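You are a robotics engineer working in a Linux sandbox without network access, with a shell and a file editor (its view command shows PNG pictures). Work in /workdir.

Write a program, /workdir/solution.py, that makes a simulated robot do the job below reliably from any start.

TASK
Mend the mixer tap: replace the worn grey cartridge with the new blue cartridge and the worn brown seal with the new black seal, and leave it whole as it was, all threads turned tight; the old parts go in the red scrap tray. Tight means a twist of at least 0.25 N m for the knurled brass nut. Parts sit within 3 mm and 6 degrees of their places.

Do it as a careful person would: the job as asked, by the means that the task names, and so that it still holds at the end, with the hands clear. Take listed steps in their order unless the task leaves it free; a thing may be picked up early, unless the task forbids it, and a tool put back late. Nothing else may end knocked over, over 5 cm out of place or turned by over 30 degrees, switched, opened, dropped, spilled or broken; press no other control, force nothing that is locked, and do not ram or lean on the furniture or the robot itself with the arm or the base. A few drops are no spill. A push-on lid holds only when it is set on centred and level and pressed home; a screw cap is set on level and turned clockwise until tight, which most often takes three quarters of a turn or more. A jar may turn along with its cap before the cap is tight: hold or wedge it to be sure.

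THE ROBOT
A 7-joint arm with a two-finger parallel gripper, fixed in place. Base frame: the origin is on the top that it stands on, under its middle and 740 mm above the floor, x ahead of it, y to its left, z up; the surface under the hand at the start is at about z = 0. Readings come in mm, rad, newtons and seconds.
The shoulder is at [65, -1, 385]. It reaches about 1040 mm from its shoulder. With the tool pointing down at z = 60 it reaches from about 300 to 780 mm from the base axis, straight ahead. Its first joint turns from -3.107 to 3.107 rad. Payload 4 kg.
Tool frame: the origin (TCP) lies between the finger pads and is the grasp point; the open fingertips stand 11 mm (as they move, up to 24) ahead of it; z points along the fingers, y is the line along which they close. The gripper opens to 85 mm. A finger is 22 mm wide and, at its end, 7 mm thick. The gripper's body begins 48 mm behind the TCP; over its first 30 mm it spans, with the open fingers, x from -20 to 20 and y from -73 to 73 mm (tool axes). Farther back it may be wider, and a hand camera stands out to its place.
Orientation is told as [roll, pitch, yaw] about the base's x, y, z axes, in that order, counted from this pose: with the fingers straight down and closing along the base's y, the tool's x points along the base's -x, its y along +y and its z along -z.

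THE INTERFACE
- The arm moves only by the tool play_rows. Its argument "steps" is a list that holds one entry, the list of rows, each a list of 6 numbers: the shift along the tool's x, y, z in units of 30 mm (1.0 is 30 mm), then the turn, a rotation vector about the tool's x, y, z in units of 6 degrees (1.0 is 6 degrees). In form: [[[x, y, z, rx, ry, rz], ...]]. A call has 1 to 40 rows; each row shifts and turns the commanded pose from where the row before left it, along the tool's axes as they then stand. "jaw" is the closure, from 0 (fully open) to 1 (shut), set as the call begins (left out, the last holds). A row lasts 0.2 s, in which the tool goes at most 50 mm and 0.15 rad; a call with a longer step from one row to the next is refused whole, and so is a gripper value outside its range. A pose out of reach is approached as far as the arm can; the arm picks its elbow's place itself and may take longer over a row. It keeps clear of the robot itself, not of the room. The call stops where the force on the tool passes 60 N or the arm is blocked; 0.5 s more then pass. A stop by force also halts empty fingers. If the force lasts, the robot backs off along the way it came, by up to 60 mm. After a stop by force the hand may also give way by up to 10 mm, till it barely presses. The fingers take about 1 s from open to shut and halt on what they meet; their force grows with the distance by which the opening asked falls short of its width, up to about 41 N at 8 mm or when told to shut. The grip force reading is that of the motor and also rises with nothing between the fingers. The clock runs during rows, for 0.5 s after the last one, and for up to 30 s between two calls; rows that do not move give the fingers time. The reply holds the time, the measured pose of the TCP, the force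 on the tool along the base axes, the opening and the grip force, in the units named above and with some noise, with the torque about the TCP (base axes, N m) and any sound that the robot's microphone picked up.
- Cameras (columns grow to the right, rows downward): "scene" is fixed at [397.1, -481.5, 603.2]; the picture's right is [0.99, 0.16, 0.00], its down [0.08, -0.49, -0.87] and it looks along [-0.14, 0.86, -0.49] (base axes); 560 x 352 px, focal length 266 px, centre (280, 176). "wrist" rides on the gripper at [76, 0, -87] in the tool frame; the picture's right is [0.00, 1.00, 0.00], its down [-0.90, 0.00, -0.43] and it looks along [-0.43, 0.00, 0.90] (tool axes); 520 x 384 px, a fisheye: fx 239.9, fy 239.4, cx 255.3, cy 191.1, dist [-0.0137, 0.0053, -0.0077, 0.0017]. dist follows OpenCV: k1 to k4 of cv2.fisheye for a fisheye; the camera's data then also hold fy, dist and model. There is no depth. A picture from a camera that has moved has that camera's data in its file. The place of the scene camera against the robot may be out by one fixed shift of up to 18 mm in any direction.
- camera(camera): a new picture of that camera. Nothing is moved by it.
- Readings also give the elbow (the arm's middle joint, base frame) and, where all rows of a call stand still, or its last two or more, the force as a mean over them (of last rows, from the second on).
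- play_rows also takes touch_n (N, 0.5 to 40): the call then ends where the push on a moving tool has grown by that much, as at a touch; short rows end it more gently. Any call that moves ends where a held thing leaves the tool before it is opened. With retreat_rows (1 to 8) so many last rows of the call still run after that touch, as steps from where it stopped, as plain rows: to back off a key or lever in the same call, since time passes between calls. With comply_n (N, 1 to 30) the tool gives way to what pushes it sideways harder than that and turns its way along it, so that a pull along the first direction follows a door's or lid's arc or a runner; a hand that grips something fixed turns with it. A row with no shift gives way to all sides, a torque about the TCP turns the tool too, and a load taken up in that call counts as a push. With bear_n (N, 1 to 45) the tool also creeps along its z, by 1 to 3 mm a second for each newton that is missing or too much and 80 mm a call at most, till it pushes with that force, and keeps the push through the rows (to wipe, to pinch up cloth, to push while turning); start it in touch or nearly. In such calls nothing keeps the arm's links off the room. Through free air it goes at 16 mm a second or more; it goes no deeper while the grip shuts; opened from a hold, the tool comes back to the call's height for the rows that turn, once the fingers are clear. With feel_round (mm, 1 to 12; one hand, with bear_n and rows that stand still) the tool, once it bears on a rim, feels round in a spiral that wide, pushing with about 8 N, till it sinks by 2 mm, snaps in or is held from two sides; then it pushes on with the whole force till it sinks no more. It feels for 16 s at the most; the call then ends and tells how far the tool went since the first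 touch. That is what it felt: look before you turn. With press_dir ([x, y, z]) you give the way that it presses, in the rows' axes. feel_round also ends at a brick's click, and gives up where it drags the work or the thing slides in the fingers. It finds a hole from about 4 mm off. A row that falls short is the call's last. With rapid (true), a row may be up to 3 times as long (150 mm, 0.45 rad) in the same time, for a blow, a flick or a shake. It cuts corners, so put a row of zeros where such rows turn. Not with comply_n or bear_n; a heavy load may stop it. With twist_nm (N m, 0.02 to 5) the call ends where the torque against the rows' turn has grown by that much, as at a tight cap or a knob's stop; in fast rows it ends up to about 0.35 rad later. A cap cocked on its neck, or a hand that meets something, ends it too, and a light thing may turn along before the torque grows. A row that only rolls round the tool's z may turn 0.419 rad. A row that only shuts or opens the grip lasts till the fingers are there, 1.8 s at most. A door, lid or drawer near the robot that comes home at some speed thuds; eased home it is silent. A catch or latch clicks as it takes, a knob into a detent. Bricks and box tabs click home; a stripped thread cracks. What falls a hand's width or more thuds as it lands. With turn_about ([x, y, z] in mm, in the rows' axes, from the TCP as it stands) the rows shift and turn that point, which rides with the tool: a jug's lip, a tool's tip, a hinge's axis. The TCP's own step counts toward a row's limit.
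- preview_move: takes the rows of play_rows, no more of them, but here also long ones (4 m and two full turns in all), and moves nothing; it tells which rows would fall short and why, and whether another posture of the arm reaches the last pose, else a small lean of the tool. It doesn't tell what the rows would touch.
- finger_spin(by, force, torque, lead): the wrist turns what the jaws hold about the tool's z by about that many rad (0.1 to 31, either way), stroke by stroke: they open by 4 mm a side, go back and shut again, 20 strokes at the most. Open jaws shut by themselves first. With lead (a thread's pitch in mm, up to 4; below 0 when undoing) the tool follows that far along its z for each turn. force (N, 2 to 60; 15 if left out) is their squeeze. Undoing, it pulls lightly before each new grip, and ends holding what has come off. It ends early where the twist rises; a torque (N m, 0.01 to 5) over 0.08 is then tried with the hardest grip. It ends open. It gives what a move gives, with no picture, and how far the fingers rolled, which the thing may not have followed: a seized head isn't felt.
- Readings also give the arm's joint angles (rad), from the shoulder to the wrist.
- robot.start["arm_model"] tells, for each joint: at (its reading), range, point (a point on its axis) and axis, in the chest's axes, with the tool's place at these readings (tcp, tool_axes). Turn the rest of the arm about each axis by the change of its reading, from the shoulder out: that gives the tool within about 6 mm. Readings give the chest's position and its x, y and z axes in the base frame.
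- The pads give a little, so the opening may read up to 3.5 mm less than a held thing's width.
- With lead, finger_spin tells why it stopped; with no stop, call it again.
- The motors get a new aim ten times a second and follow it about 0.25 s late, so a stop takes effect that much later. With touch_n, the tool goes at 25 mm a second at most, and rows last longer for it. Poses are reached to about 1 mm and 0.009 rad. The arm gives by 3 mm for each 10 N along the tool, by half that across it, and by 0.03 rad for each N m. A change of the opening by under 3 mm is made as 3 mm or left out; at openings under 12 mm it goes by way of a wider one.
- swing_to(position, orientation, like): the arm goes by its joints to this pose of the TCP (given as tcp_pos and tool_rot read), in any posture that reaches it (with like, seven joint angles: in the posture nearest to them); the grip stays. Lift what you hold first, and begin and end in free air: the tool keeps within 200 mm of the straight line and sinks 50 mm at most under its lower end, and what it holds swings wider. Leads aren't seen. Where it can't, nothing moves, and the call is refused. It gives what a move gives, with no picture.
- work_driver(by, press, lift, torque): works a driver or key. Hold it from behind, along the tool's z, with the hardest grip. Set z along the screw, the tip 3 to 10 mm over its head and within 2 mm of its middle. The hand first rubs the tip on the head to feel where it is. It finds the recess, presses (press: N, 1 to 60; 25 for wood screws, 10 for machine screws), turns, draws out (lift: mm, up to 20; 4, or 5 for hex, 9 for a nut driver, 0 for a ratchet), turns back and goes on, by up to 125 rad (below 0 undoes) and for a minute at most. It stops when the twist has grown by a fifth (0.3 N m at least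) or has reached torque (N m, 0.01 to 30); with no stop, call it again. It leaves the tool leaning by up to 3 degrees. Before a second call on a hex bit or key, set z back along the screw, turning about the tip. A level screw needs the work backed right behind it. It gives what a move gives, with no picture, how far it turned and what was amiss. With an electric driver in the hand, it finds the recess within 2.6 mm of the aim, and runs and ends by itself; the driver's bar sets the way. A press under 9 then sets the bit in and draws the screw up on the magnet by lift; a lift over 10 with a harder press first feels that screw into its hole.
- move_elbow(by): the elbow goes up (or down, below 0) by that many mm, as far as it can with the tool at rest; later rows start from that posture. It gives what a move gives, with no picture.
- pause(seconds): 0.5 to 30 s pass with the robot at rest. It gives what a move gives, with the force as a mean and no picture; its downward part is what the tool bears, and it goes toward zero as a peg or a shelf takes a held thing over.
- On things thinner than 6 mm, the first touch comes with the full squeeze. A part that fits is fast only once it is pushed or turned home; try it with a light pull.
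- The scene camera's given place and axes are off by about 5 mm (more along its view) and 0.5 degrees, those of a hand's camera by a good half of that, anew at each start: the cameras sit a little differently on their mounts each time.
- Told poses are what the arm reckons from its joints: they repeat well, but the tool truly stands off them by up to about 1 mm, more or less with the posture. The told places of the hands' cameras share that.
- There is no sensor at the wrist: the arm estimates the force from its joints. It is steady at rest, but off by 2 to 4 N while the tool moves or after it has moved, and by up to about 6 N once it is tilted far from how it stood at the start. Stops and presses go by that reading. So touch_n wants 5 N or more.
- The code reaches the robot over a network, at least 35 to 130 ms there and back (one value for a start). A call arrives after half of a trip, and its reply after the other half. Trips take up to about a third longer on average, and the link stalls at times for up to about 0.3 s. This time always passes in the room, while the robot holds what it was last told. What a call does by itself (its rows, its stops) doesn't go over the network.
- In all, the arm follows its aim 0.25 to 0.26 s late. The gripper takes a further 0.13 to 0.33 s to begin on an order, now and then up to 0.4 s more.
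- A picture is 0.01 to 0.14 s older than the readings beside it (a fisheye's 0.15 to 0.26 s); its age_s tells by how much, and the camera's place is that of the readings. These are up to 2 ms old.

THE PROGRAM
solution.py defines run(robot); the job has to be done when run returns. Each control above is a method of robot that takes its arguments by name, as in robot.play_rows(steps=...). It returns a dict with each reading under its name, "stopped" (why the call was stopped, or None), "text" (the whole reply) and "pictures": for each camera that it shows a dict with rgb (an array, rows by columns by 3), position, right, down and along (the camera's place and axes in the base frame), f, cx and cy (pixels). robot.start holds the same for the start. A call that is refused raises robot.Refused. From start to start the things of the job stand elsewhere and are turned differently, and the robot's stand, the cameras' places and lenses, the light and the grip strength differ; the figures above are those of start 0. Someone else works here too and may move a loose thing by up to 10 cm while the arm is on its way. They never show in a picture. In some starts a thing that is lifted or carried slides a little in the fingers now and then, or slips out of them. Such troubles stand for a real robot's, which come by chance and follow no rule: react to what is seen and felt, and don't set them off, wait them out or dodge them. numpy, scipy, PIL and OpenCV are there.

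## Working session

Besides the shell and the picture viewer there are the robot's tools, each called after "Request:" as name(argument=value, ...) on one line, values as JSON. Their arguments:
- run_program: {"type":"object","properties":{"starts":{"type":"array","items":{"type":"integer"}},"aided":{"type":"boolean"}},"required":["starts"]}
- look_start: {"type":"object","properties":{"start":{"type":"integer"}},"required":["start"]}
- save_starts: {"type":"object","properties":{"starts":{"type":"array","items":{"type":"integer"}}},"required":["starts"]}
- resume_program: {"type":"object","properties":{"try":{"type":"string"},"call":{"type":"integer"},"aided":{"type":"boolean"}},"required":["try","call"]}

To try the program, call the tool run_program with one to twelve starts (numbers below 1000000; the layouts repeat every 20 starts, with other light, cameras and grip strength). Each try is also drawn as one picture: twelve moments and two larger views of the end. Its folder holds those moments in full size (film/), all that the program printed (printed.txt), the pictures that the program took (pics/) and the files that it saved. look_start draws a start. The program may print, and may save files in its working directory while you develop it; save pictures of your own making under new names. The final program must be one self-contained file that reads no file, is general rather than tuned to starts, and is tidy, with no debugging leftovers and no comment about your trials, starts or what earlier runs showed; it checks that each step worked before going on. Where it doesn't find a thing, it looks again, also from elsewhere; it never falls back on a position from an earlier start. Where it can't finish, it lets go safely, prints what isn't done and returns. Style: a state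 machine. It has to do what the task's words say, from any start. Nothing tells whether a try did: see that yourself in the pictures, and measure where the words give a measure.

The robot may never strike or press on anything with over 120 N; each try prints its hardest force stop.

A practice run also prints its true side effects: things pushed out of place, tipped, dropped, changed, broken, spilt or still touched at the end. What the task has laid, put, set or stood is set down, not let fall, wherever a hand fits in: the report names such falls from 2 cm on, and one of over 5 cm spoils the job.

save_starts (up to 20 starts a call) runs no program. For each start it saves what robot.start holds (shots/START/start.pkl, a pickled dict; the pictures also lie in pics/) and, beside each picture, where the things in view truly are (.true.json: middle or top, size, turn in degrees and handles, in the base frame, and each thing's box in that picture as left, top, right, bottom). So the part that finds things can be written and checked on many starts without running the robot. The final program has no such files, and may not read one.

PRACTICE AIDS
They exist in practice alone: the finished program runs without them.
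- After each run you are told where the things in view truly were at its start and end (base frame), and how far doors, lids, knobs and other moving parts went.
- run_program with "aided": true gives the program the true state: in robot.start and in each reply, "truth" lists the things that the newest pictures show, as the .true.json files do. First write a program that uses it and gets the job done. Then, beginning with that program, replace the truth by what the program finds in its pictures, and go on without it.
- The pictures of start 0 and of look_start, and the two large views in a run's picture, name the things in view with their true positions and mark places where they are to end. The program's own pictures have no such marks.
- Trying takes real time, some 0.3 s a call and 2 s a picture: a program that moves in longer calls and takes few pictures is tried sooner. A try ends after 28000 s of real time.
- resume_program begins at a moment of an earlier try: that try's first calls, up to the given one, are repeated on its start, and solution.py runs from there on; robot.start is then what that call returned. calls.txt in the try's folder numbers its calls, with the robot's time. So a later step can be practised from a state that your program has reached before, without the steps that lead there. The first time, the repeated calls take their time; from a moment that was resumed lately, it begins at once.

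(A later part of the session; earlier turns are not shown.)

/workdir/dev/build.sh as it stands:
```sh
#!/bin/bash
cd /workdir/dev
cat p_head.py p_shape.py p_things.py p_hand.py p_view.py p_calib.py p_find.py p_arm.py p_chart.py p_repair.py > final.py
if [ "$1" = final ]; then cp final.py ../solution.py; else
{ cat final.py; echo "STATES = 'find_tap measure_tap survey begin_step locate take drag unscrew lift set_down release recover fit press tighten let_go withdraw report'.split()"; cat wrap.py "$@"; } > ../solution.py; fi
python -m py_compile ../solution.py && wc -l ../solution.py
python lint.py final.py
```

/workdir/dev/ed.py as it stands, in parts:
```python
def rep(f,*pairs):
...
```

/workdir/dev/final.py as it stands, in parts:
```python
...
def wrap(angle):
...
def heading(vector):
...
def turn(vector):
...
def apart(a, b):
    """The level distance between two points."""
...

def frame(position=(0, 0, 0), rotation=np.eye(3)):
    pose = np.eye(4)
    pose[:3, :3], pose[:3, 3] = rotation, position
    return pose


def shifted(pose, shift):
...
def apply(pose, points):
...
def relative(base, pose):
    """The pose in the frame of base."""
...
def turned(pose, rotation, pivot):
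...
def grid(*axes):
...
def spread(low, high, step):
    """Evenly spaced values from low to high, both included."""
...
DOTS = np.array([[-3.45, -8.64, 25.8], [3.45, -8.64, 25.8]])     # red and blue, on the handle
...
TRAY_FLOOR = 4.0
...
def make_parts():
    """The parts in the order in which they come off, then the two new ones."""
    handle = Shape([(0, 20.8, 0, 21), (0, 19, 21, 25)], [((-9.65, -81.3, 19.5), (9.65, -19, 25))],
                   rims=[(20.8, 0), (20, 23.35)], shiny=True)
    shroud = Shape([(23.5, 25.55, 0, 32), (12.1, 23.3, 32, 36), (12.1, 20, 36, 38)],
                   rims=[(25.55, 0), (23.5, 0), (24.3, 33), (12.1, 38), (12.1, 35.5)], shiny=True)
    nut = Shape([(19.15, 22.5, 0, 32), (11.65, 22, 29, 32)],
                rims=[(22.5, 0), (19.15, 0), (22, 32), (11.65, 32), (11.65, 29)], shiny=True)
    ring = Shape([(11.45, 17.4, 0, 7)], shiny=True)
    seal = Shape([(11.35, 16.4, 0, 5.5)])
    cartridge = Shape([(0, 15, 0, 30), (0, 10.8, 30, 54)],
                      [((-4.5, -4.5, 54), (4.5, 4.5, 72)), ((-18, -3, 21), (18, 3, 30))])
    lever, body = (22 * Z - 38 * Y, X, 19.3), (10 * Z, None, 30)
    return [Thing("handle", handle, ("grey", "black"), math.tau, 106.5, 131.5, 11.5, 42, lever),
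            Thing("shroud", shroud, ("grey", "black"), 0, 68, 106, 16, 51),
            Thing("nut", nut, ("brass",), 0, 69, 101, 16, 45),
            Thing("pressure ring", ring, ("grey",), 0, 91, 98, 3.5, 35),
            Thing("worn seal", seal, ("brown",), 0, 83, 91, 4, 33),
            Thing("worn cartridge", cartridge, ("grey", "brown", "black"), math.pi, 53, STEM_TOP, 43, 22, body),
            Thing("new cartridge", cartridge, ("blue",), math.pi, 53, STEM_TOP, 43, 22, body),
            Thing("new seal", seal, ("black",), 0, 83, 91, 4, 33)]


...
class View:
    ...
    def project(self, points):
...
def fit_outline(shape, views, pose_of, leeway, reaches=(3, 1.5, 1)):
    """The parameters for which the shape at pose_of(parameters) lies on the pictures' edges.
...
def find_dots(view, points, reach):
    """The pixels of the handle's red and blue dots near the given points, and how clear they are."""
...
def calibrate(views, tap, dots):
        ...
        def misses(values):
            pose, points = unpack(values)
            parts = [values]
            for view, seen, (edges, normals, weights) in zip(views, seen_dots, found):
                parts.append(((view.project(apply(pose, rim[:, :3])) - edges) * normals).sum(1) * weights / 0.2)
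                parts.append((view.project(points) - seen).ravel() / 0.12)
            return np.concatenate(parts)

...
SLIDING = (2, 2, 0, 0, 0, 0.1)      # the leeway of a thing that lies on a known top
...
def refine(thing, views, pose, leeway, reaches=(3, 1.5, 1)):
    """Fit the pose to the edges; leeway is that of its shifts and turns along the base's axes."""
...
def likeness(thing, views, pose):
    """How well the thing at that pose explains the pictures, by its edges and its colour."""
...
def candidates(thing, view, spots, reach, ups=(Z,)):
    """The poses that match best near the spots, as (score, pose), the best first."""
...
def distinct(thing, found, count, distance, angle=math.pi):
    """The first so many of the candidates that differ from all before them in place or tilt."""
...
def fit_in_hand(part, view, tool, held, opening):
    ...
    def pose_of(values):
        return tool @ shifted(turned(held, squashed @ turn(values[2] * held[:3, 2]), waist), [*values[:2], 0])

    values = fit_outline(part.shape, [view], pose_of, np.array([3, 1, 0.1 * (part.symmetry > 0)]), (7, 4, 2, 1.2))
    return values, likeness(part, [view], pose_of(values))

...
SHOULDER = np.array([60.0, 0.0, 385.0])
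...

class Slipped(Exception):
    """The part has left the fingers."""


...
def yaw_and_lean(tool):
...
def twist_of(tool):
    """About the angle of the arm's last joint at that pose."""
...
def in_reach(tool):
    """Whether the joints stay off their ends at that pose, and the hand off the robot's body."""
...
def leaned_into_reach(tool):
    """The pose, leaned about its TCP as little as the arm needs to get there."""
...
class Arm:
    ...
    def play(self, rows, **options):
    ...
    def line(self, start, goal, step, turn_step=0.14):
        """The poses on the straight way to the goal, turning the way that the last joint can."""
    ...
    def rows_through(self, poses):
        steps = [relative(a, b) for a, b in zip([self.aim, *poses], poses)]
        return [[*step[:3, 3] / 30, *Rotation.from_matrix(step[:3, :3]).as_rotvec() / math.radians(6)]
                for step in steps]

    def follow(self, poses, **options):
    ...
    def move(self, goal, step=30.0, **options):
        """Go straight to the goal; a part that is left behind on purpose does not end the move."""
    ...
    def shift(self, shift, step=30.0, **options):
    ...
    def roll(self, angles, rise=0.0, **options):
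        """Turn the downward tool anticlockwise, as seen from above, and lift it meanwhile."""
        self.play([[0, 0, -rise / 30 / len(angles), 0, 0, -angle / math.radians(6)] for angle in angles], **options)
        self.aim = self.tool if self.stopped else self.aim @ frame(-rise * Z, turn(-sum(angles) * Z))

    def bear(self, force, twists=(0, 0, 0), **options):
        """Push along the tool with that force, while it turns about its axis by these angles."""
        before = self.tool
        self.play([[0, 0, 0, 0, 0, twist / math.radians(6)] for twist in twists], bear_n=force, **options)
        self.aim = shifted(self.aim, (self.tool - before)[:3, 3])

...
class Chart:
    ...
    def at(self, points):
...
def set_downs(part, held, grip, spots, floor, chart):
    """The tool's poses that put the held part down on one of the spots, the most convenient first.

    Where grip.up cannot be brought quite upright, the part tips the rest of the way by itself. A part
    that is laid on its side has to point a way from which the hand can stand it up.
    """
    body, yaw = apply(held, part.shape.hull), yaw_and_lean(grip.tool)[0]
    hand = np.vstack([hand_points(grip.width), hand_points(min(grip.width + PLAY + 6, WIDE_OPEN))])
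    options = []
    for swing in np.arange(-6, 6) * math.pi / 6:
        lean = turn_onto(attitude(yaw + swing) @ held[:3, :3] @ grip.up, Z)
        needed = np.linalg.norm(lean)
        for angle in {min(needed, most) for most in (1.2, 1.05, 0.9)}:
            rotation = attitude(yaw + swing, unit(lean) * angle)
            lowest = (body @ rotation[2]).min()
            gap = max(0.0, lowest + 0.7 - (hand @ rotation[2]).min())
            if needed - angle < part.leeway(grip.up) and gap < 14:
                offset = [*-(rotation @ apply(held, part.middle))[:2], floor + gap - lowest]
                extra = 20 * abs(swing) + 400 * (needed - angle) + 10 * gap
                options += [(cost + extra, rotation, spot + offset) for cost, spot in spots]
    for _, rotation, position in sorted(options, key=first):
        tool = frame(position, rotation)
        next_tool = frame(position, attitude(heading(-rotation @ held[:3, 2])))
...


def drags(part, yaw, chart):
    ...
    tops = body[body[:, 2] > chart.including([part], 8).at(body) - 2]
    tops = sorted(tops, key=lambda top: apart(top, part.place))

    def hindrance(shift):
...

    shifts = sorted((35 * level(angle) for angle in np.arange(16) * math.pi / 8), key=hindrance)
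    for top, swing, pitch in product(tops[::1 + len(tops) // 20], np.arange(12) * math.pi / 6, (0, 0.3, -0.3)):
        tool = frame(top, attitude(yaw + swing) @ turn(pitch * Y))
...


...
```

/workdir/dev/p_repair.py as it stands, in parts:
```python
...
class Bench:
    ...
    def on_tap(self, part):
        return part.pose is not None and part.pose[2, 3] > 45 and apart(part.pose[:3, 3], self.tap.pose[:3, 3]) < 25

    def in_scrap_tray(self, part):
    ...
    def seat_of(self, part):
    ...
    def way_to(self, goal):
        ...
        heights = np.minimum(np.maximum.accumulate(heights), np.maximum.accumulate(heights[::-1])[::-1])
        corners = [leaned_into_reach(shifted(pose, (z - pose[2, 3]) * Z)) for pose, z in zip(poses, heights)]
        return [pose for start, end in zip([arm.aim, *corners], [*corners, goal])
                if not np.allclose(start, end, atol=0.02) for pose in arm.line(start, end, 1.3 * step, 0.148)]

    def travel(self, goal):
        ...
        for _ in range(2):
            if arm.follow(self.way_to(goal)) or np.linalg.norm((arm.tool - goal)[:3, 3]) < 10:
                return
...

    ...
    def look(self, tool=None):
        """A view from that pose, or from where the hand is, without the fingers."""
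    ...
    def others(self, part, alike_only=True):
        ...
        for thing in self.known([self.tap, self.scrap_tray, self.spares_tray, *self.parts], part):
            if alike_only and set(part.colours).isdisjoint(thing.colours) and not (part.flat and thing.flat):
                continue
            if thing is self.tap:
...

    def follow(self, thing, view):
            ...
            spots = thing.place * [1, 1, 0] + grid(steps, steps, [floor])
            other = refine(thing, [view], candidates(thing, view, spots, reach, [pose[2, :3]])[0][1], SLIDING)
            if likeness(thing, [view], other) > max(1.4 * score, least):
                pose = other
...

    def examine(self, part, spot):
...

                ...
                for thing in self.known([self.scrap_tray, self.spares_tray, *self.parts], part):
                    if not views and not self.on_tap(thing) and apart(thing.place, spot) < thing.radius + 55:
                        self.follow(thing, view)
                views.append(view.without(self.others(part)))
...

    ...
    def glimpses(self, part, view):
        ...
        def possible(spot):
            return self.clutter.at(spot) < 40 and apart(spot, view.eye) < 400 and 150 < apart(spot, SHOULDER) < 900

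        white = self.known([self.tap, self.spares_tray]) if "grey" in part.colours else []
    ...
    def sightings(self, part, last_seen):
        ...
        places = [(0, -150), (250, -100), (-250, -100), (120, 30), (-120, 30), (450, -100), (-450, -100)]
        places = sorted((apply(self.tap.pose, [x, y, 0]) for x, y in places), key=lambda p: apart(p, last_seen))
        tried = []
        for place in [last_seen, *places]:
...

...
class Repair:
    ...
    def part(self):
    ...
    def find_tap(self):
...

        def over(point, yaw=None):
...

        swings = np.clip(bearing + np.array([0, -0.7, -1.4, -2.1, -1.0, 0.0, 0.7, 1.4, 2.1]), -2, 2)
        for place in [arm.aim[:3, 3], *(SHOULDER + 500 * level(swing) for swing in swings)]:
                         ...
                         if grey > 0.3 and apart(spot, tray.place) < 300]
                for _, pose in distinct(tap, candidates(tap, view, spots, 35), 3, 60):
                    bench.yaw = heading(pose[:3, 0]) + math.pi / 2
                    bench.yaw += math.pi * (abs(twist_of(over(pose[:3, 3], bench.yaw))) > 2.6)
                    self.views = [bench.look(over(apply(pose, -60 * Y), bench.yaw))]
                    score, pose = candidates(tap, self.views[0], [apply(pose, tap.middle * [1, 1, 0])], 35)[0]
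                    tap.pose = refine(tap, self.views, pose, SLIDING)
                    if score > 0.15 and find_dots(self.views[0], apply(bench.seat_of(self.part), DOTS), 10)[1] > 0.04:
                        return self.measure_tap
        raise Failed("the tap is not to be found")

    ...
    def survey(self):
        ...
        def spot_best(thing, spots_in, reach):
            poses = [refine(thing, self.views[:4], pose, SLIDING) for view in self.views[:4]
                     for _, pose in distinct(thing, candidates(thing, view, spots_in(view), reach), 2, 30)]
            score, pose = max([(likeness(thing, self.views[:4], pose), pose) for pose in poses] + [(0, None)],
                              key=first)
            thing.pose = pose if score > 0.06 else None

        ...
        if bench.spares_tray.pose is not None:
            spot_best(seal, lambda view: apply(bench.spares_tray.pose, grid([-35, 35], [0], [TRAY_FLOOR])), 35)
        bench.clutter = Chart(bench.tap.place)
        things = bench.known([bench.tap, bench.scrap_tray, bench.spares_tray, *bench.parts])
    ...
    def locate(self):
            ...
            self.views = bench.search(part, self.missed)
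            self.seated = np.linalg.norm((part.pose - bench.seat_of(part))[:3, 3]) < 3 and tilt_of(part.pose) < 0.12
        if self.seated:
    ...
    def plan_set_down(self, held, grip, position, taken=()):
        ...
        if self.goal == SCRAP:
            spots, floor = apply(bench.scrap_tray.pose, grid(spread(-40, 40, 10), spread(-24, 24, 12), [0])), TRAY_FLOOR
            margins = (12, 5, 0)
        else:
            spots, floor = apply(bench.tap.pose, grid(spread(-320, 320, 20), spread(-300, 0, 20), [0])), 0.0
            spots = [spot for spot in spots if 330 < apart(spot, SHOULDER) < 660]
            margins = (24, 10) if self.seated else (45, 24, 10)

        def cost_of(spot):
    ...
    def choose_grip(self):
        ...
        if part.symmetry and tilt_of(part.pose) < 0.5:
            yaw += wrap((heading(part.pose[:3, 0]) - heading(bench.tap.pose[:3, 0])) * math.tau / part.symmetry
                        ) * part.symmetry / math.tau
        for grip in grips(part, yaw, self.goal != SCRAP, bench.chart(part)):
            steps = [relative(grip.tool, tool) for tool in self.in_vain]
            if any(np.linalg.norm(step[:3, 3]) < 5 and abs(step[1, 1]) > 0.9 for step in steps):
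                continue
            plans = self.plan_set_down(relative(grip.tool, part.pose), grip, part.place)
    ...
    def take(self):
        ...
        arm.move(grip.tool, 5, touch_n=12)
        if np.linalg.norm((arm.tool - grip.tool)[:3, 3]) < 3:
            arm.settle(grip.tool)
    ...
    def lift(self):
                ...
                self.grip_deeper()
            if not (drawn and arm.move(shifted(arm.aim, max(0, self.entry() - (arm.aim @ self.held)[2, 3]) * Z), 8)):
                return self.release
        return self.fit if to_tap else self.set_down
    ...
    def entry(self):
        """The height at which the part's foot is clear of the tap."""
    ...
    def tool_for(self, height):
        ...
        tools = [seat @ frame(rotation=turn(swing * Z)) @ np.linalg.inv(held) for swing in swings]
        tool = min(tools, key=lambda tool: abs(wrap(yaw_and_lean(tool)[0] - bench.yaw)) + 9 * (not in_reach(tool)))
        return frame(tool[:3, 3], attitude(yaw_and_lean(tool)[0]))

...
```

```bash
cd /workdir/dev; cat > e16.py <<'E'
from ed import rep
rep('p_arm.py',
'''        self.play([[0, 0, -rise / 30 / len(angles), 0, 0, -angle / math.radians(6)] for angle in angles], **options)
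''','''        self.play([[0, 0, -rise / len(angles), 0, 0, -angle] / ROW for angle in angles], **options)
''',
'''        self.play([[0, 0, 0, 0, 0, twist / math.radians(6)] for twist in twists], bear_n=force, **options)
''','''        self.play([[0, 0, 0, 0, 0, twist] / ROW for twist in twists], bear_n=force, **options)
''',
'''        return [[*step[:3, 3] / 30, *Rotation.from_matrix(step[:3, :3]).as_rotvec() / math.radians(6)]
                for step in steps]
''','''        return [[*step[:3, 3], *Rotation.from_matrix(step[:3, :3]).as_rotvec()] / ROW for step in steps]
''',
'''

class Slipped''','''ROW = np.repeat([30.0, math.radians(6)], 3)     # the units of a row's six numbers


class Slipped''')
rep('p_head.py','''def frame(position''','''def offset(a, b):
    """The distance between the origins of two poses."""
    return np.linalg.norm(a[:3, 3] - b[:3, 3])


def frame(position''')
rep('p_calib.py',
'''                parts.append(((view.project(apply(pose, rim[:, :3])) - edges) * normals).sum(1) * weights / 0.2)
''','''                pixels = view.project(apply(pose, rim[:, :3]))
                parts.append(((pixels - edges) * normals).sum(1) * weights / 0.2)
''')
rep('p_chart.py',
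'''    tops = sorted(tops, key=lambda top: apart(top, part.place))
''','''    tops = sorted(tops, key=lambda top: apart(top, part.place))[::1 + len(tops) // 20]
''','product(tops[::1 + len(tops) // 20], ','product(tops, ',
'''                offset = [*-(rotation''','''                shift = [*-(rotation''','spot + offset)','spot + shift)')
rep('p_find.py',
'''        return tool @ shifted(turned(held, squashed @ turn(values[2] * held[:3, 2]), waist), [*values[:2], 0])

    values = fit_outline(part.shape, [view], pose_of, np.array([3, 1, 0.1 * (part.symmetry > 0)]), (7, 4, 2, 1.2))
''','''        pose = turned(held, squashed @ turn(values[2] * held[:3, 2]), waist)
        return tool @ shifted(pose, [*values[:2], 0])

    leeway = np.array([3, 1, 0.1 * (part.symmetry > 0)])
    values = fit_outline(part.shape, [view], pose_of, leeway, (7, 4, 2, 1.2))
''')
rep('p_things.py',
'''    lever, body = (22 * Z - 38 * Y, X, 19.3), (10 * Z, None, 30)
''','''    lever, body = (22 * Z - 38 * Y, X, 19.3), (10 * Z, None, 30)
    worn = ("grey", "brown", "black")
''','''cartridge, ("grey", "brown", "black"), math.pi''','''cartridge, worn, math.pi''')
rep('p_repair.py',
'''        return part.pose is not None and part.pose[2, 3] > 45 and apart(part.pose[:3, 3], self.tap.pose[:3, 3]) < 25
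''','''        return (part.pose is not None and part.pose[2, 3] > 45
                and apart(part.pose[:3, 3], self.tap.pose[:3, 3]) < 25)
''',
'''        corners = [leaned_into_reach(shifted(pose, (z - pose[2, 3]) * Z)) for pose, z in zip(poses, heights)]
        return [pose for start, end in zip([arm.aim, *corners], [*corners, goal])
                if not np.allclose(start, end, atol=0.02) for pose in arm.line(start, end, 1.3 * step, 0.148)]
''','''        corners = [leaned_into_reach(shifted(pose, (height - pose[2, 3]) * Z))
                   for pose, height in zip(poses, heights)]
        return [pose for start, end in zip([arm.aim, *corners], [*corners, goal])
                if not np.allclose(start, end, atol=0.02)
                for pose in arm.line(start, end, 1.3 * step, 0.148)]
''',
'''np.linalg.norm((arm.tool - goal)[:3, 3]) < 10''','''offset(arm.tool, goal) < 10''',
'''np.linalg.norm((arm.tool - grip.tool)[:3, 3]) < 3''','''offset(arm.tool, grip.tool) < 3''',
'''np.linalg.norm((part.pose - bench.seat_of(part))[:3, 3]) < 3''','''offset(part.pose, bench.seat_of(part)) < 3''',
'''            steps = [relative(grip.tool, tool) for tool in self.in_vain]
            if any(np.linalg.norm(step[:3, 3]) < 5 and abs(step[1, 1]) > 0.9 for step in steps):
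''','''            if any(offset(grip.tool, tool) < 5 and abs(grip.tool[:3, 1] @ tool[:3, 1]) > 0.9
                   for tool in self.in_vain):
''',
'''            if alike_only and set(part.colours).isdisjoint(thing.colours) and not (part.flat and thing.flat):
''','''            alike = set(part.colours) & set(thing.colours) or (part.flat and thing.flat)
            if alike_only and not alike:
''',
'''            other = refine(thing, [view], candidates(thing, view, spots, reach, [pose[2, :3]])[0][1], SLIDING)
''','''            _, other = candidates(thing, view, spots, reach, [pose[2, :3]])[0]
            other = refine(thing, [view], other, SLIDING)
''',
'''                    if not views and not self.on_tap(thing) and apart(thing.place, spot) < thing.radius + 55:
''','''                    near = apart(thing.place, spot) < thing.radius + 55
                    if near and not views and not self.on_tap(thing):
''',
'''            return self.clutter.at(spot) < 40 and apart(spot, view.eye) < 400 and 150 < apart(spot, SHOULDER) < 900
''','''            return (self.clutter.at(spot) < 40 and apart(spot, view.eye) < 400
                    and 150 < apart(spot, SHOULDER) < 900)
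''',
'''        places = sorted((apply(self.tap.pose, [x, y, 0]) for x, y in places), key=lambda p: apart(p, last_seen))
''','''        places = [apply(self.tap.pose, [x, y, 0]) for x, y in places]
        places.sort(key=lambda place: apart(place, last_seen))
''',
'''                for _, pose in distinct(tap, candidates(tap, view, spots, 35), 3, 60):
                    bench.yaw = heading(pose[:3, 0]) + math.pi / 2
                    bench.yaw += math.pi * (abs(twist_of(over(pose[:3, 3], bench.yaw))) > 2.6)
                    self.views = [bench.look(over(apply(pose, -60 * Y), bench.yaw))]
                    score, pose = candidates(tap, self.views[0], [apply(pose, tap.middle * [1, 1, 0])], 35)[0]
                    tap.pose = refine(tap, self.views, pose, SLIDING)
                    if score > 0.15 and find_dots(self.views[0], apply(bench.seat_of(self.part), DOTS), 10)[1] > 0.04:
                        return self.measure_tap
''','''                if any(is_tap(pose) for _, pose in distinct(tap, candidates(tap, view, spots, 35), 3, 60)):
                    return self.measure_tap
''',
'''        swings = np.clip(bearing''','''        def is_tap(pose):
            bench.yaw = heading(pose[:3, 0]) + math.pi / 2
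            bench.yaw += math.pi * (abs(twist_of(over(pose[:3, 3], bench.yaw))) > 2.6)
            view = bench.look(over(apply(pose, -60 * Y), bench.yaw))
            score, pose = candidates(tap, view, [apply(pose, tap.middle * [1, 1, 0])], 35)[0]
            tap.pose, self.views = refine(tap, [view], pose, SLIDING), [view]
            return score > 0.15 and find_dots(view, apply(bench.seat_of(self.part), DOTS), 10)[1] > 0.04

        swings = np.clip(bearing''',
'''            poses = [refine(thing, self.views[:4], pose, SLIDING) for view in self.views[:4]
                     for _, pose in distinct(thing, candidates(thing, view, spots_in(view), reach), 2, 30)]
            score, pose = max([(likeness(thing, self.views[:4], pose), pose) for pose in poses] + [(0, None)],
                              key=first)
''','''            views = self.views[:4]
            poses = [refine(thing, views, pose, SLIDING) for view in views
                     for _, pose in distinct(thing, candidates(thing, view, spots_in(view), reach), 2, 30)]
            found = [(likeness(thing, views, pose), pose) for pose in poses]
            score, pose = max(found, key=first, default=(0.0, None))
''',
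'''            spot_best(seal, lambda view: apply(bench.spares_tray.pose, grid([-35, 35], [0], [TRAY_FLOOR])), 35)
''','''            halves = apply(bench.spares_tray.pose, grid([-35, 35], [0], [TRAY_FLOOR]))
            spot_best(seal, lambda view: halves, 35)
''',
'''            spots, floor = apply(bench.scrap_tray.pose, grid(spread(-40, 40, 10), spread(-24, 24, 12), [0])), TRAY_FLOOR
            margins = (12, 5, 0)
''','''            spots = apply(bench.scrap_tray.pose, grid(spread(-40, 40, 10), spread(-24, 24, 12), [0]))
            floor, margins = TRAY_FLOOR, (12, 5, 0)
''',
'''            spots, floor = apply(bench.tap.pose, grid(spread(-320, 320, 20), spread(-300, 0, 20), [0])), 0.0
''','''            spots = apply(bench.tap.pose, grid(spread(-320, 320, 20), spread(-300, 0, 20), [0]))
''',
'''            margins = (24, 10) if self.seated else (45, 24, 10)
''','''            floor, margins = 0.0, (24, 10) if self.seated else (45, 24, 10)
''',
'''            yaw += wrap((heading(part.pose[:3, 0]) - heading(bench.tap.pose[:3, 0])) * math.tau / part.symmetry
                        ) * part.symmetry / math.tau
''','''            folds = math.tau / part.symmetry
            yaw += wrap(folds * heading(relative(bench.tap.pose, part.pose)[:3, 0])) / folds
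''',
'''            if not (drawn and arm.move(shifted(arm.aim, max(0, self.entry() - (arm.aim @ self.held)[2, 3]) * Z), 8)):
''','''            if not (drawn and arm.shift(max(0, self.entry() - (arm.aim @ self.held)[2, 3]) * Z, 8)):
''',
'''        tool = min(tools, key=lambda tool: abs(wrap(yaw_and_lean(tool)[0] - bench.yaw)) + 9 * (not in_reach(tool)))
''','''        tool = min(tools, key=lambda tool: (not in_reach(tool), abs(wrap(yaw_and_lean(tool)[0] - bench.yaw))))
''')
E
python e16.py; ./build.sh final; mkdir -p bak37; cp p_*.py bak37/; awk 'length>110' final.py
```

```text
1932 ../solution.py
unused globals set()
unused attrs set()
long lines []
```

Request:
run_program(starts=[200,201,202,203,204,205,206,207,208,209])

```text
start 200: the program ran to its end; ended at 769 s after 506 calls; force stops 0; side effects: none; picture: runs/037_start200/film.png
truly, at the start (base frame, mm): new blue cartridge middle [293.0, 247.0, 40.0], turned 29.0 degrees; new black seal middle [242.0, 219.0, 8.0], turned 29.0 degrees; chrome shroud middle [327.0, 449.0, 87.0], turned 41.0 degrees; mixer handle middle [348.0, 425.0, 119.0], turned 41.0 degrees; red scrap tray top [485.0, 557.0, 4.0], turned 41.0 degrees; tap leaflet middle [233.0, 643.0, 133.0], turned 26.0 degrees; spares tray middle [266.0, 232.0, 8.0], turned 29.0 degrees
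truly, at the end (base frame, mm): chrome shroud middle [328.0, 450.0, 87.0], turned 41.0 degrees; mixer handle middle [348.0, 425.0, 119.0], turned 40.0 degrees; worn grey cartridge middle [505.0, 566.0, 40.0], turned 41.0 degrees; worn brown seal middle [460.0, 555.0, 8.0], turned 40.0 degrees; red scrap tray top [486.0, 559.0, 4.0], turned 41.0 degrees; red scrap tray middle [486.0, 559.0, 8.0], turned 41.0 degrees; tap leaflet middle [233.0, 643.0, 133.0], turned 26.0 degrees
The handle is set aside.
The shroud is set aside.
The nut is set aside.
The pressure ring is set aside.
The worn seal is in the scrap tray.
The worn cartridge is in the scrap tray.
The new cartridge is fitted.
The new seal is fitted.
The pressure ring is fitted.
The nut is fitted.
The shroud is fitted.
The handle is fitted.
The worn seal is in the scrap tray.
The worn cartridge is in the scrap tray.
The tap is mended.

start 201: the program ran to its end; ended at 812 s after 532 calls; force stops 0; side effects: none; picture: runs/037_start201/film.png
truly, at the start (base frame, mm): new blue cartridge middle [362.0, 241.0, 40.0], turned -6.0 degrees; new black seal middle [304.0, 247.0, 8.0], turned -6.0 degrees; chrome shroud middle [502.0, 285.0, 87.0], turned 2.0 degrees; mixer handle middle [503.0, 254.0, 119.0], turned 2.0 degrees; red scrap tray top [693.0, 271.0, 4.0], turned 2.0 degrees; spares tray middle [332.0, 244.0, 8.0], turned -6.0 degrees; tap leaflet middle [395.0, 521.0, 133.0], turned -15.0 degrees; red scrap tray middle [693.0, 271.0, 8.0], turned 2.0 degrees
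truly, at the end (base frame, mm): chrome shroud middle [502.0, 285.0, 87.0], turned 2.0 degrees; mixer handle middle [503.0, 254.0, 119.0], turned 1.0 degrees; worn grey cartridge middle [663.0, 262.0, 40.0], turned 0.0 degrees; worn brown seal middle [713.0, 263.0, 8.0], turned 14.0 degrees; red scrap tray top [693.0, 271.0, 4.0], turned 2.0 degrees; red scrap tray middle [693.0, 271.0, 8.0], turned 2.0 degrees
The handle is set aside.
The shroud is set aside.
The nut is set aside.
The pressure ring is set aside.
The worn seal is in the scrap tray.
The worn cartridge is in the scrap tray.
The new cartridge is fitted.
The new seal is fitted.
The pressure ring is fitted.
The nut is fitted.
The shroud is fitted.
The handle is fitted.
The worn seal is in the scrap tray.
The worn cartridge is in the scrap tray.
The tap is mended.

start 202: the program ran to its end; ended at 866 s after 525 calls; force stops 0; side effects: none; picture: runs/037_start202/film.png
truly, at the start (base frame, mm): new blue cartridge middle [382.0, -116.0, 40.0], turned -40.0 degrees; new black seal middle [337.0, -79.0, 8.0], turned -40.0 degrees; chrome shroud middle [571.0, -110.0, 87.0], turned -39.0 degrees; mixer handle middle [551.0, -135.0, 119.0], turned -39.0 degrees; red scrap tray top [706.0, -246.0, 4.0], turned -39.0 degrees; spares tray middle [359.0, -97.0, 8.0], turned -40.0 degrees
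truly, at the end (base frame, mm): chrome shroud middle [570.0, -110.0, 87.0], turned -38.0 degrees; mixer handle middle [552.0, -135.0, 119.0], turned -38.0 degrees; worn grey cartridge middle [713.0, -268.0, 40.0], turned -40.0 degrees; worn brown seal middle [698.0, -222.0, 8.0], turned -39.0 degrees; red scrap tray top [706.0, -246.0, 4.0], turned -39.0 degrees; red scrap tray middle [706.0, -246.0, 8.0], turned -39.0 degrees; tap leaflet middle [661.0, 61.0, 133.0], turned -47.0 degrees
The handle is set aside.
The shroud is set aside.
The nut is set aside.
The pressure ring is set aside.
The worn seal is in the scrap tray.
The worn cartridge is in the scrap tray.
The new cartridge is fitted.
The new seal is fitted.
The pressure ring is fitted.
The nut is fitted.
The shroud is fitted.
The handle is fitted.
The worn seal is in the scrap tray.
The worn cartridge is in the scrap tray.
The tap is mended.

start 203: the program ran to its end; ended at 826 s after 553 calls; force stops 0; side effects: none; picture: runs/037_start203/film.png
truly, at the start (base frame, mm): new blue cartridge middle [314.0, 263.0, 40.0], turned -15.0 degrees; new black seal middle [258.0, 278.0, 8.0], turned -15.0 degrees; chrome shroud middle [487.0, 213.0, 87.0], turned -7.0 degrees; mixer handle middle [483.0, 182.0, 119.0], turned -7.0 degrees; red scrap tray top [673.0, 171.0, 4.0], turned -7.0 degrees
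truly, at the end (base frame, mm): chrome shroud middle [486.0, 213.0, 87.0], turned -7.0 degrees; mixer handle middle [484.0, 182.0, 119.0], turned -6.0 degrees; worn grey cartridge middle [695.0, 172.0, 40.0], turned -6.0 degrees; worn brown seal middle [654.0, 189.0, 8.0], turned -7.0 degrees; red scrap tray top [674.0, 171.0, 4.0], turned -7.0 degrees; red scrap tray middle [674.0, 171.0, 8.0], turned -7.0 degrees; tap leaflet middle [513.0, 449.0, 133.0], turned 0.0 degrees
The handle is set aside.
The shroud is set aside.
The nut is set aside.
The pressure ring is set aside.
The worn seal is in the scrap tray.
The worn cartridge is in the scrap tray.
The new cartridge is fitted.
The new seal is fitted.
The pressure ring is fitted.
The nut is fitted.
The shroud is fitted.
The handle is fitted.
The worn seal is in the scrap tray.
The worn cartridge is in the scrap tray.
The tap is mended.

start 204: the program ran to its end; ended at 1134 s after 686 calls; force stops 0; side effects: none; picture: runs/037_start204/film.png
truly, at the start (base frame, mm): new blue cartridge middle [609.0, 398.0, 40.0], turned -137.0 degrees; new black seal middle [652.0, 437.0, 8.0], turned -137.0 degrees; chrome shroud middle [526.0, 194.0, 87.0], turned -131.0 degrees; mixer handle middle [503.0, 215.0, 119.0], turned -131.0 degrees; red scrap tray top [386.0, 65.0, 4.0], turned -131.0 degrees; red scrap tray middle [386.0, 65.0, 8.0], turned -131.0 degrees; tap leaflet middle [759.0, 108.0, 133.0], turned -142.0 degrees
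truly, at the end (base frame, mm): new blue cartridge middle [526.0, 195.0, 89.0], turned -131.0 degrees; chrome shroud middle [527.0, 195.0, 87.0], turned -132.0 degrees; mixer handle middle [411.0, 457.0, 16.0], turned 142.0 degrees; worn grey cartridge middle [389.0, 50.0, 40.0], turned -131.0 degrees; worn brown seal middle [409.0, 98.0, 8.0], turned 140.0 degrees; red scrap tray top [386.0, 65.0, 4.0], turned -131.0 degrees; spares tray middle [631.0, 418.0, 8.0], turned -137.0 degrees
The handle has slipped out of the fingers.
The handle is set aside.
The shroud is set aside.
The nut is set aside.
The pressure ring is set aside.
The worn seal is in the scrap tray.
The worn cartridge is in the scrap tray.
The new cartridge is fitted.
The new seal is fitted.
The pressure ring is fitted.
The nut is fitted.
The shroud is fitted.
Stopped: the handle does not get fitted.
Not done: handle fitted.

start 205: the program ran to its end; ended at 808 s after 525 calls; force stops 0; side effects: none; picture: runs/037_start205/film.png
truly, at the start (base frame, mm): new blue cartridge middle [386.0, 47.0, 40.0], turned -29.0 degrees; new black seal middle [336.0, 75.0, 8.0], turned -29.0 degrees; chrome shroud middle [506.0, 216.0, 87.0], turned 7.0 degrees; mixer handle middle [510.0, 185.0, 119.0], turned 7.0 degrees; red scrap tray top [697.0, 219.0, 4.0], turned 7.0 degrees; spares tray middle [360.0, 62.0, 8.0], turned -29.0 degrees; red scrap tray middle [697.0, 219.0, 8.0], turned 7.0 degrees
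truly, at the end (base frame, mm): chrome shroud middle [507.0, 216.0, 87.0], turned 7.0 degrees; mixer handle middle [509.0, 185.0, 119.0], turned 7.0 degrees; worn grey cartridge middle [721.0, 210.0, 40.0], turned 5.0 degrees; worn brown seal middle [677.0, 227.0, 8.0], turned 5.0 degrees; red scrap tray top [697.0, 219.0, 4.0], turned 7.0 degrees; red scrap tray middle [697.0, 219.0, 8.0], turned 7.0 degrees; tap leaflet middle [543.0, 445.0, 133.0], turned 9.0 degrees
The handle is set aside.
The shroud is set aside.
The nut is set aside.
The pressure ring is set aside.
The worn seal is in the scrap tray.
The worn cartridge is in the scrap tray.
The new cartridge is fitted.
The new seal is fitted.
The pressure ring is fitted.
The nut is fitted.
The shroud is fitted.
The handle is fitted.
The worn seal is in the scrap tray.
The worn cartridge is in the scrap tray.
The tap is mended.

start 206: the program ran to its end; ended at 754 s after 512 calls; force stops 0; side effects: none; picture: runs/037_start206/film.png
truly, at the start (base frame, mm): new blue cartridge middle [426.0, 22.0, 40.0], turned -30.0 degrees; new black seal middle [376.0, 51.0, 8.0], turned -30.0 degrees; chrome shroud middle [540.0, 164.0, 87.0], turned -4.0 degrees; mixer handle middle [538.0, 132.0, 119.0], turned -4.0 degrees; red scrap tray top [728.0, 131.0, 4.0], turned -4.0 degrees; spares tray middle [400.0, 37.0, 8.0], turned -30.0 degrees
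truly, at the end (base frame, mm): chrome shroud middle [540.0, 164.0, 87.0], turned -3.0 degrees; mixer handle middle [538.0, 132.0, 119.0], turned -5.0 degrees; worn grey cartridge middle [750.0, 142.0, 40.0], turned -5.0 degrees; worn brown seal middle [704.0, 146.0, 8.0], turned -7.0 degrees; red scrap tray top [730.0, 132.0, 4.0], turned -4.0 degrees; red scrap tray middle [730.0, 132.0, 8.0], turned -4.0 degrees
The handle is set aside.
The shroud is set aside.
The nut is set aside.
The pressure ring is set aside.
The worn seal is in the scrap tray.
The worn cartridge is in the scrap tray.
The new cartridge is fitted.
The new seal is fitted.
The pressure ring is fitted.
The nut is fitted.
The shroud is fitted.
The handle is fitted.
The worn seal is in the scrap tray.
The worn cartridge is in the scrap tray.
The tap is mended.

start 207: the program ran to its end; ended at 754 s after 519 calls; force stops 0; side effects: none; picture: runs/037_start207/film.png
truly, at the start (base frame, mm): new blue cartridge middle [318.0, 236.0, 40.0], turned -13.0 degrees; new black seal middle [262.0, 249.0, 8.0], turned -13.0 degrees; chrome shroud middle [514.0, 246.0, 87.0], turned -4.0 degrees; mixer handle middle [512.0, 215.0, 119.0], turned -4.0 degrees; red scrap tray top [702.0, 214.0, 4.0], turned -4.0 degrees
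truly, at the end (base frame, mm): chrome shroud middle [515.0, 247.0, 87.0], turned -4.0 degrees; mixer handle middle [512.0, 215.0, 119.0], turned -4.0 degrees; worn grey cartridge middle [722.0, 199.0, 40.0], turned -5.0 degrees; worn brown seal middle [684.0, 227.0, 8.0], turned -4.0 degrees; red scrap tray top [703.0, 214.0, 4.0], turned -4.0 degrees; red scrap tray middle [703.0, 214.0, 8.0], turned -4.0 degrees
The handle is set aside.
The shroud is set aside.
The nut is set aside.
The pressure ring is set aside.
The worn seal is in the scrap tray.
The worn cartridge is in the scrap tray.
The new cartridge is fitted.
The new seal is fitted.
The pressure ring is fitted.
The nut is fitted.
The shroud is fitted.
The handle is fitted.
The worn seal is in the scrap tray.
The worn cartridge is in the scrap tray.
The tap is mended.

start 208: the program ran to its end; ended at 917 s after 589 calls; force stops 0; side effects: none; picture: runs/037_start208/film.png
truly, at the start (base frame, mm): new blue cartridge middle [302.0, 243.0, 40.0], turned 9.0 degrees; new black seal middle [245.0, 234.0, 8.0], turned 9.0 degrees; chrome shroud middle [352.0, 434.0, 87.0], turned 39.0 degrees; mixer handle middle [372.0, 410.0, 119.0], turned 39.0 degrees; red scrap tray top [512.0, 539.0, 4.0], turned 39.0 degrees; tap leaflet middle [109.0, 607.0, 133.0], turned 32.0 degrees; basin mixer box middle [-192.0, 327.0, 30.0], turned 42.0 degrees
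truly, at the end (base frame, mm): chrome shroud middle [353.0, 435.0, 87.0], turned 36.0 degrees; mixer handle middle [372.0, 410.0, 119.0], turned 39.0 degrees; worn grey cartridge middle [533.0, 546.0, 40.0], turned 39.0 degrees; worn brown seal middle [486.0, 540.0, 8.0], turned 53.0 degrees; red scrap tray top [512.0, 539.0, 4.0], turned 39.0 degrees; red scrap tray middle [512.0, 539.0, 8.0], turned 39.0 degrees
The handle is set aside.
The shroud is set aside.
The nut is set aside.
The pressure ring is set aside.
The worn seal is in the scrap tray.
The worn cartridge is in the scrap tray.
The new cartridge is fitted.
The new seal is fitted.
The pressure ring is fitted.
The nut has slipped out of the fingers.
The nut is fitted.
The shroud is fitted.
The handle is fitted.
The worn seal is in the scrap tray.
The worn cartridge is in the scrap tray.
The tap is mended.

start 209: the program ran to its end; ended at 815 s after 566 calls; force stops 0; side effects: none; picture: runs/037_start209/film.png
truly, at the start (base frame, mm): new blue cartridge middle [132.0, 354.0, 40.0], turned 9.0 degrees; new black seal middle [75.0, 345.0, 8.0], turned 9.0 degrees; chrome shroud middle [205.0, 538.0, 87.0], turned 42.0 degrees; mixer handle middle [226.0, 515.0, 119.0], turned 42.0 degrees; red scrap tray top [358.0, 651.0, 4.0], turned 42.0 degrees; spares tray middle [102.0, 349.0, 8.0], turned 9.0 degrees
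truly, at the end (base frame, mm): chrome shroud middle [205.0, 538.0, 87.0], turned 49.0 degrees; mixer handle middle [225.0, 515.0, 119.0], turned 42.0 degrees; worn grey cartridge middle [343.0, 610.0, 40.0], turned 42.0 degrees; worn brown seal middle [334.0, 649.0, 8.0], turned 39.0 degrees; red scrap tray top [359.0, 652.0, 4.0], turned 42.0 degrees; red scrap tray middle [359.0, 652.0, 8.0], turned 42.0 degrees; tap leaflet middle [69.0, 727.0, 133.0], turned 56.0 degrees
The handle is set aside.
The shroud is set aside.
The nut is set aside.
The pressure ring is set aside.
The worn seal is in the scrap tray.
The worn cartridge is in the scrap tray.
The new cartridge is fitted.
The new seal has slipped out of the fingers.
The new seal is fitted.
The pressure ring is fitted.
The nut is fitted.
The shroud is fitted.
The handle is fitted.
The worn seal is in the scrap tray.
The worn cartridge is in the scrap tray.
The tap is mended.
```

View /workdir/runs/037_start204/film.png

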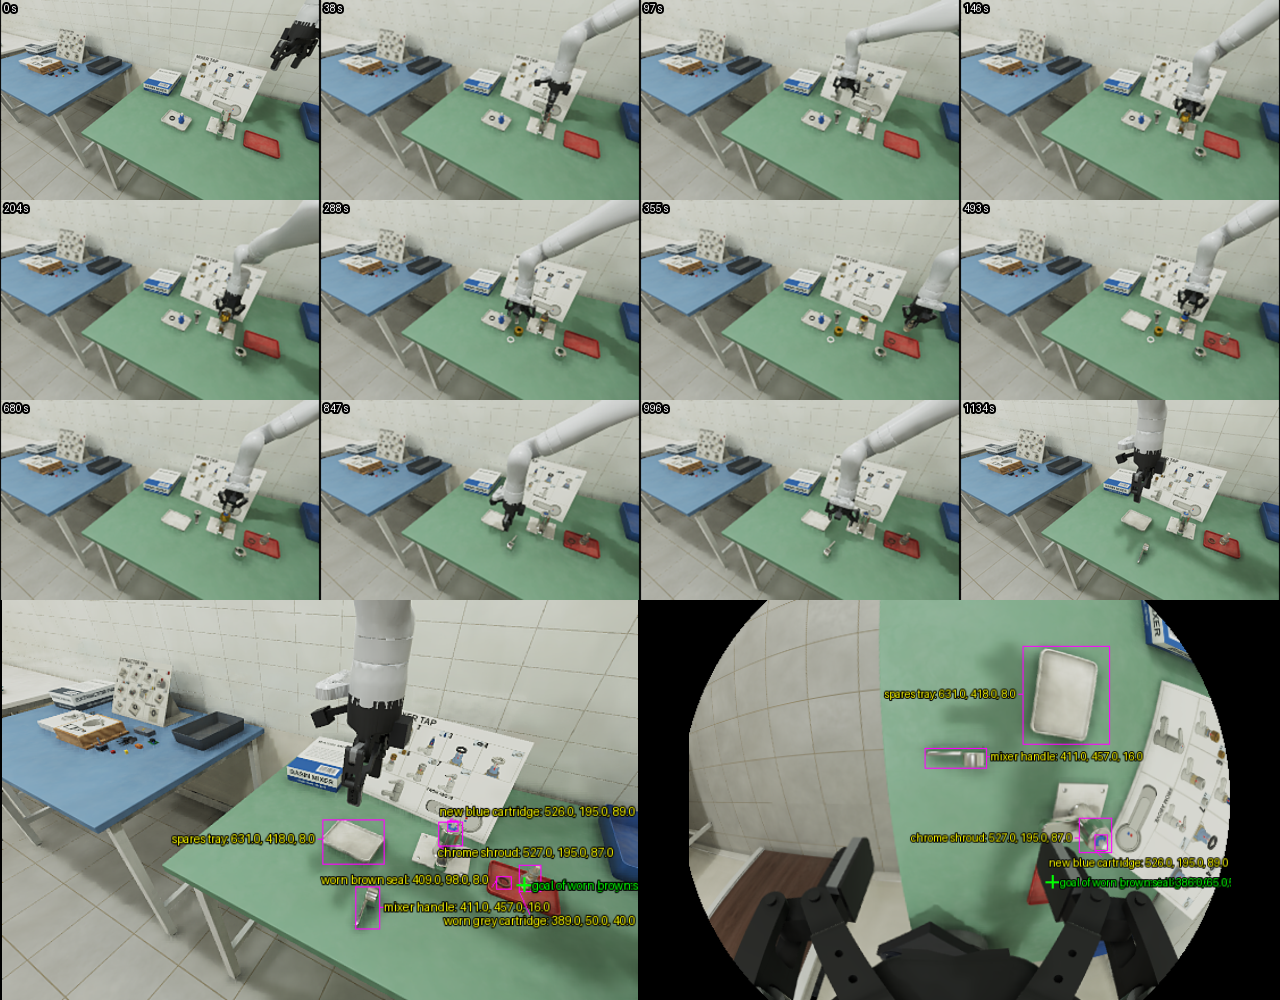

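```bash
cd /workdir/dev; cat x1.py; ls ../runs/037_start204/pics | grep png | tail -3; grep -n camera ../runs/037_start204/calls.txt | tail -42 | awk '{printf "%s ", $1}' | sed 's/[0-9]*://g'
```

```text
import sys,glob,cv2,numpy as np
d=sys.argv[1]; a,b=int(sys.argv[2]),int(sys.argv[3])
fs=sorted(glob.glob(f'../runs/{d}/pics/*wrist.png')); print([f[-13:-10] for f in fs])
fs=[f for f in fs if a<=int(f[-13:-10])<=b]; ims=[]
for f in fs:
    im=cv2.resize(cv2.imread(f)[:300,40:480],None,fx=.66,fy=.66,interpolation=cv2.INTER_AREA); cv2.putText(im,f[-13:-10],(2,14),0,.5,(0,255,255),1); ims.append(im)
while len(ims)%4: ims.append(ims[0]*0)
cv2.imwrite('/tmp/a.png',np.vstack([np.hstack(ims[i:i+4]) for i in range(0,len(ims),4)]))
734_wrist.png
737_wrist.png
740_wrist.png
507 510 514 520 523 526 529 535 541 549 552 555 558 563 569 572 575 578 582 588 596 599 602 605 610 616 619 622 625 635 638 642 648 656 659 662 665 670 676 679 682 685 
```

```bash
cd /workdir/dev; ./build.sh; awk 'NR>=500' ../runs/037_start204/calls.txt | awk '{printf "%s:%s ", $1, substr($4,1,4)}' | sed 's/[0-9]*:play /./g'
```

```text
2014 ../solution.py
unused globals set()
unused attrs set()
long lines []
.501:came ..504:came ..507:came ..510:came ...514:came .....520:came ..523:came ..526:came ..529:came ..532:move 533:swin .535:came .....541:came .......549:came ..552:came ..555:came ..558:came ....563:came .....569:came ..572:came ..575:came ..578:came ...582:came .....588:came .......596:came ..599:came ..602:came ..605:came ....610:came .....616:came ..619:came ..622:came ..625:came .........635:came ..638:came ...642:came ..645:prev ..648:came .......656:came ..659:came ..662:came ..665:came ....670:came .....676:came ..679:came ..682:came ..685:came .
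```

Request:
run_program(starts=[204], aided=true)

```text
start 204: the program ran to its end; ended at 1154 s after 721 calls; force stops 0; side effects: none; picture: runs/038_start204/film.png
truly, at the start (base frame, mm): new blue cartridge middle [609.0, 398.0, 40.0], turned -137.0 degrees; new black seal middle [652.0, 437.0, 8.0], turned -137.0 degrees; chrome shroud middle [526.0, 194.0, 87.0], turned -131.0 degrees; mixer handle middle [503.0, 215.0, 119.0], turned -131.0 degrees; red scrap tray top [386.0, 65.0, 4.0], turned -131.0 degrees; red scrap tray middle [386.0, 65.0, 8.0], turned -131.0 degrees; tap leaflet middle [759.0, 108.0, 133.0], turned -142.0 degrees
truly, at the end (base frame, mm): new blue cartridge middle [526.0, 195.0, 89.0], turned -131.0 degrees; chrome shroud middle [527.0, 195.0, 87.0], turned -132.0 degrees; mixer handle middle [419.0, 460.0, 13.0], turned -149.0 degrees; worn grey cartridge middle [363.0, 58.0, 40.0], turned -131.0 degrees; worn brown seal middle [405.0, 74.0, 8.0], turned -134.0 degrees; red scrap tray top [386.0, 65.0, 4.0], turned -131.0 degrees; spares tray middle [631.0, 418.0, 8.0], turned -137.0 degrees
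left 3
```

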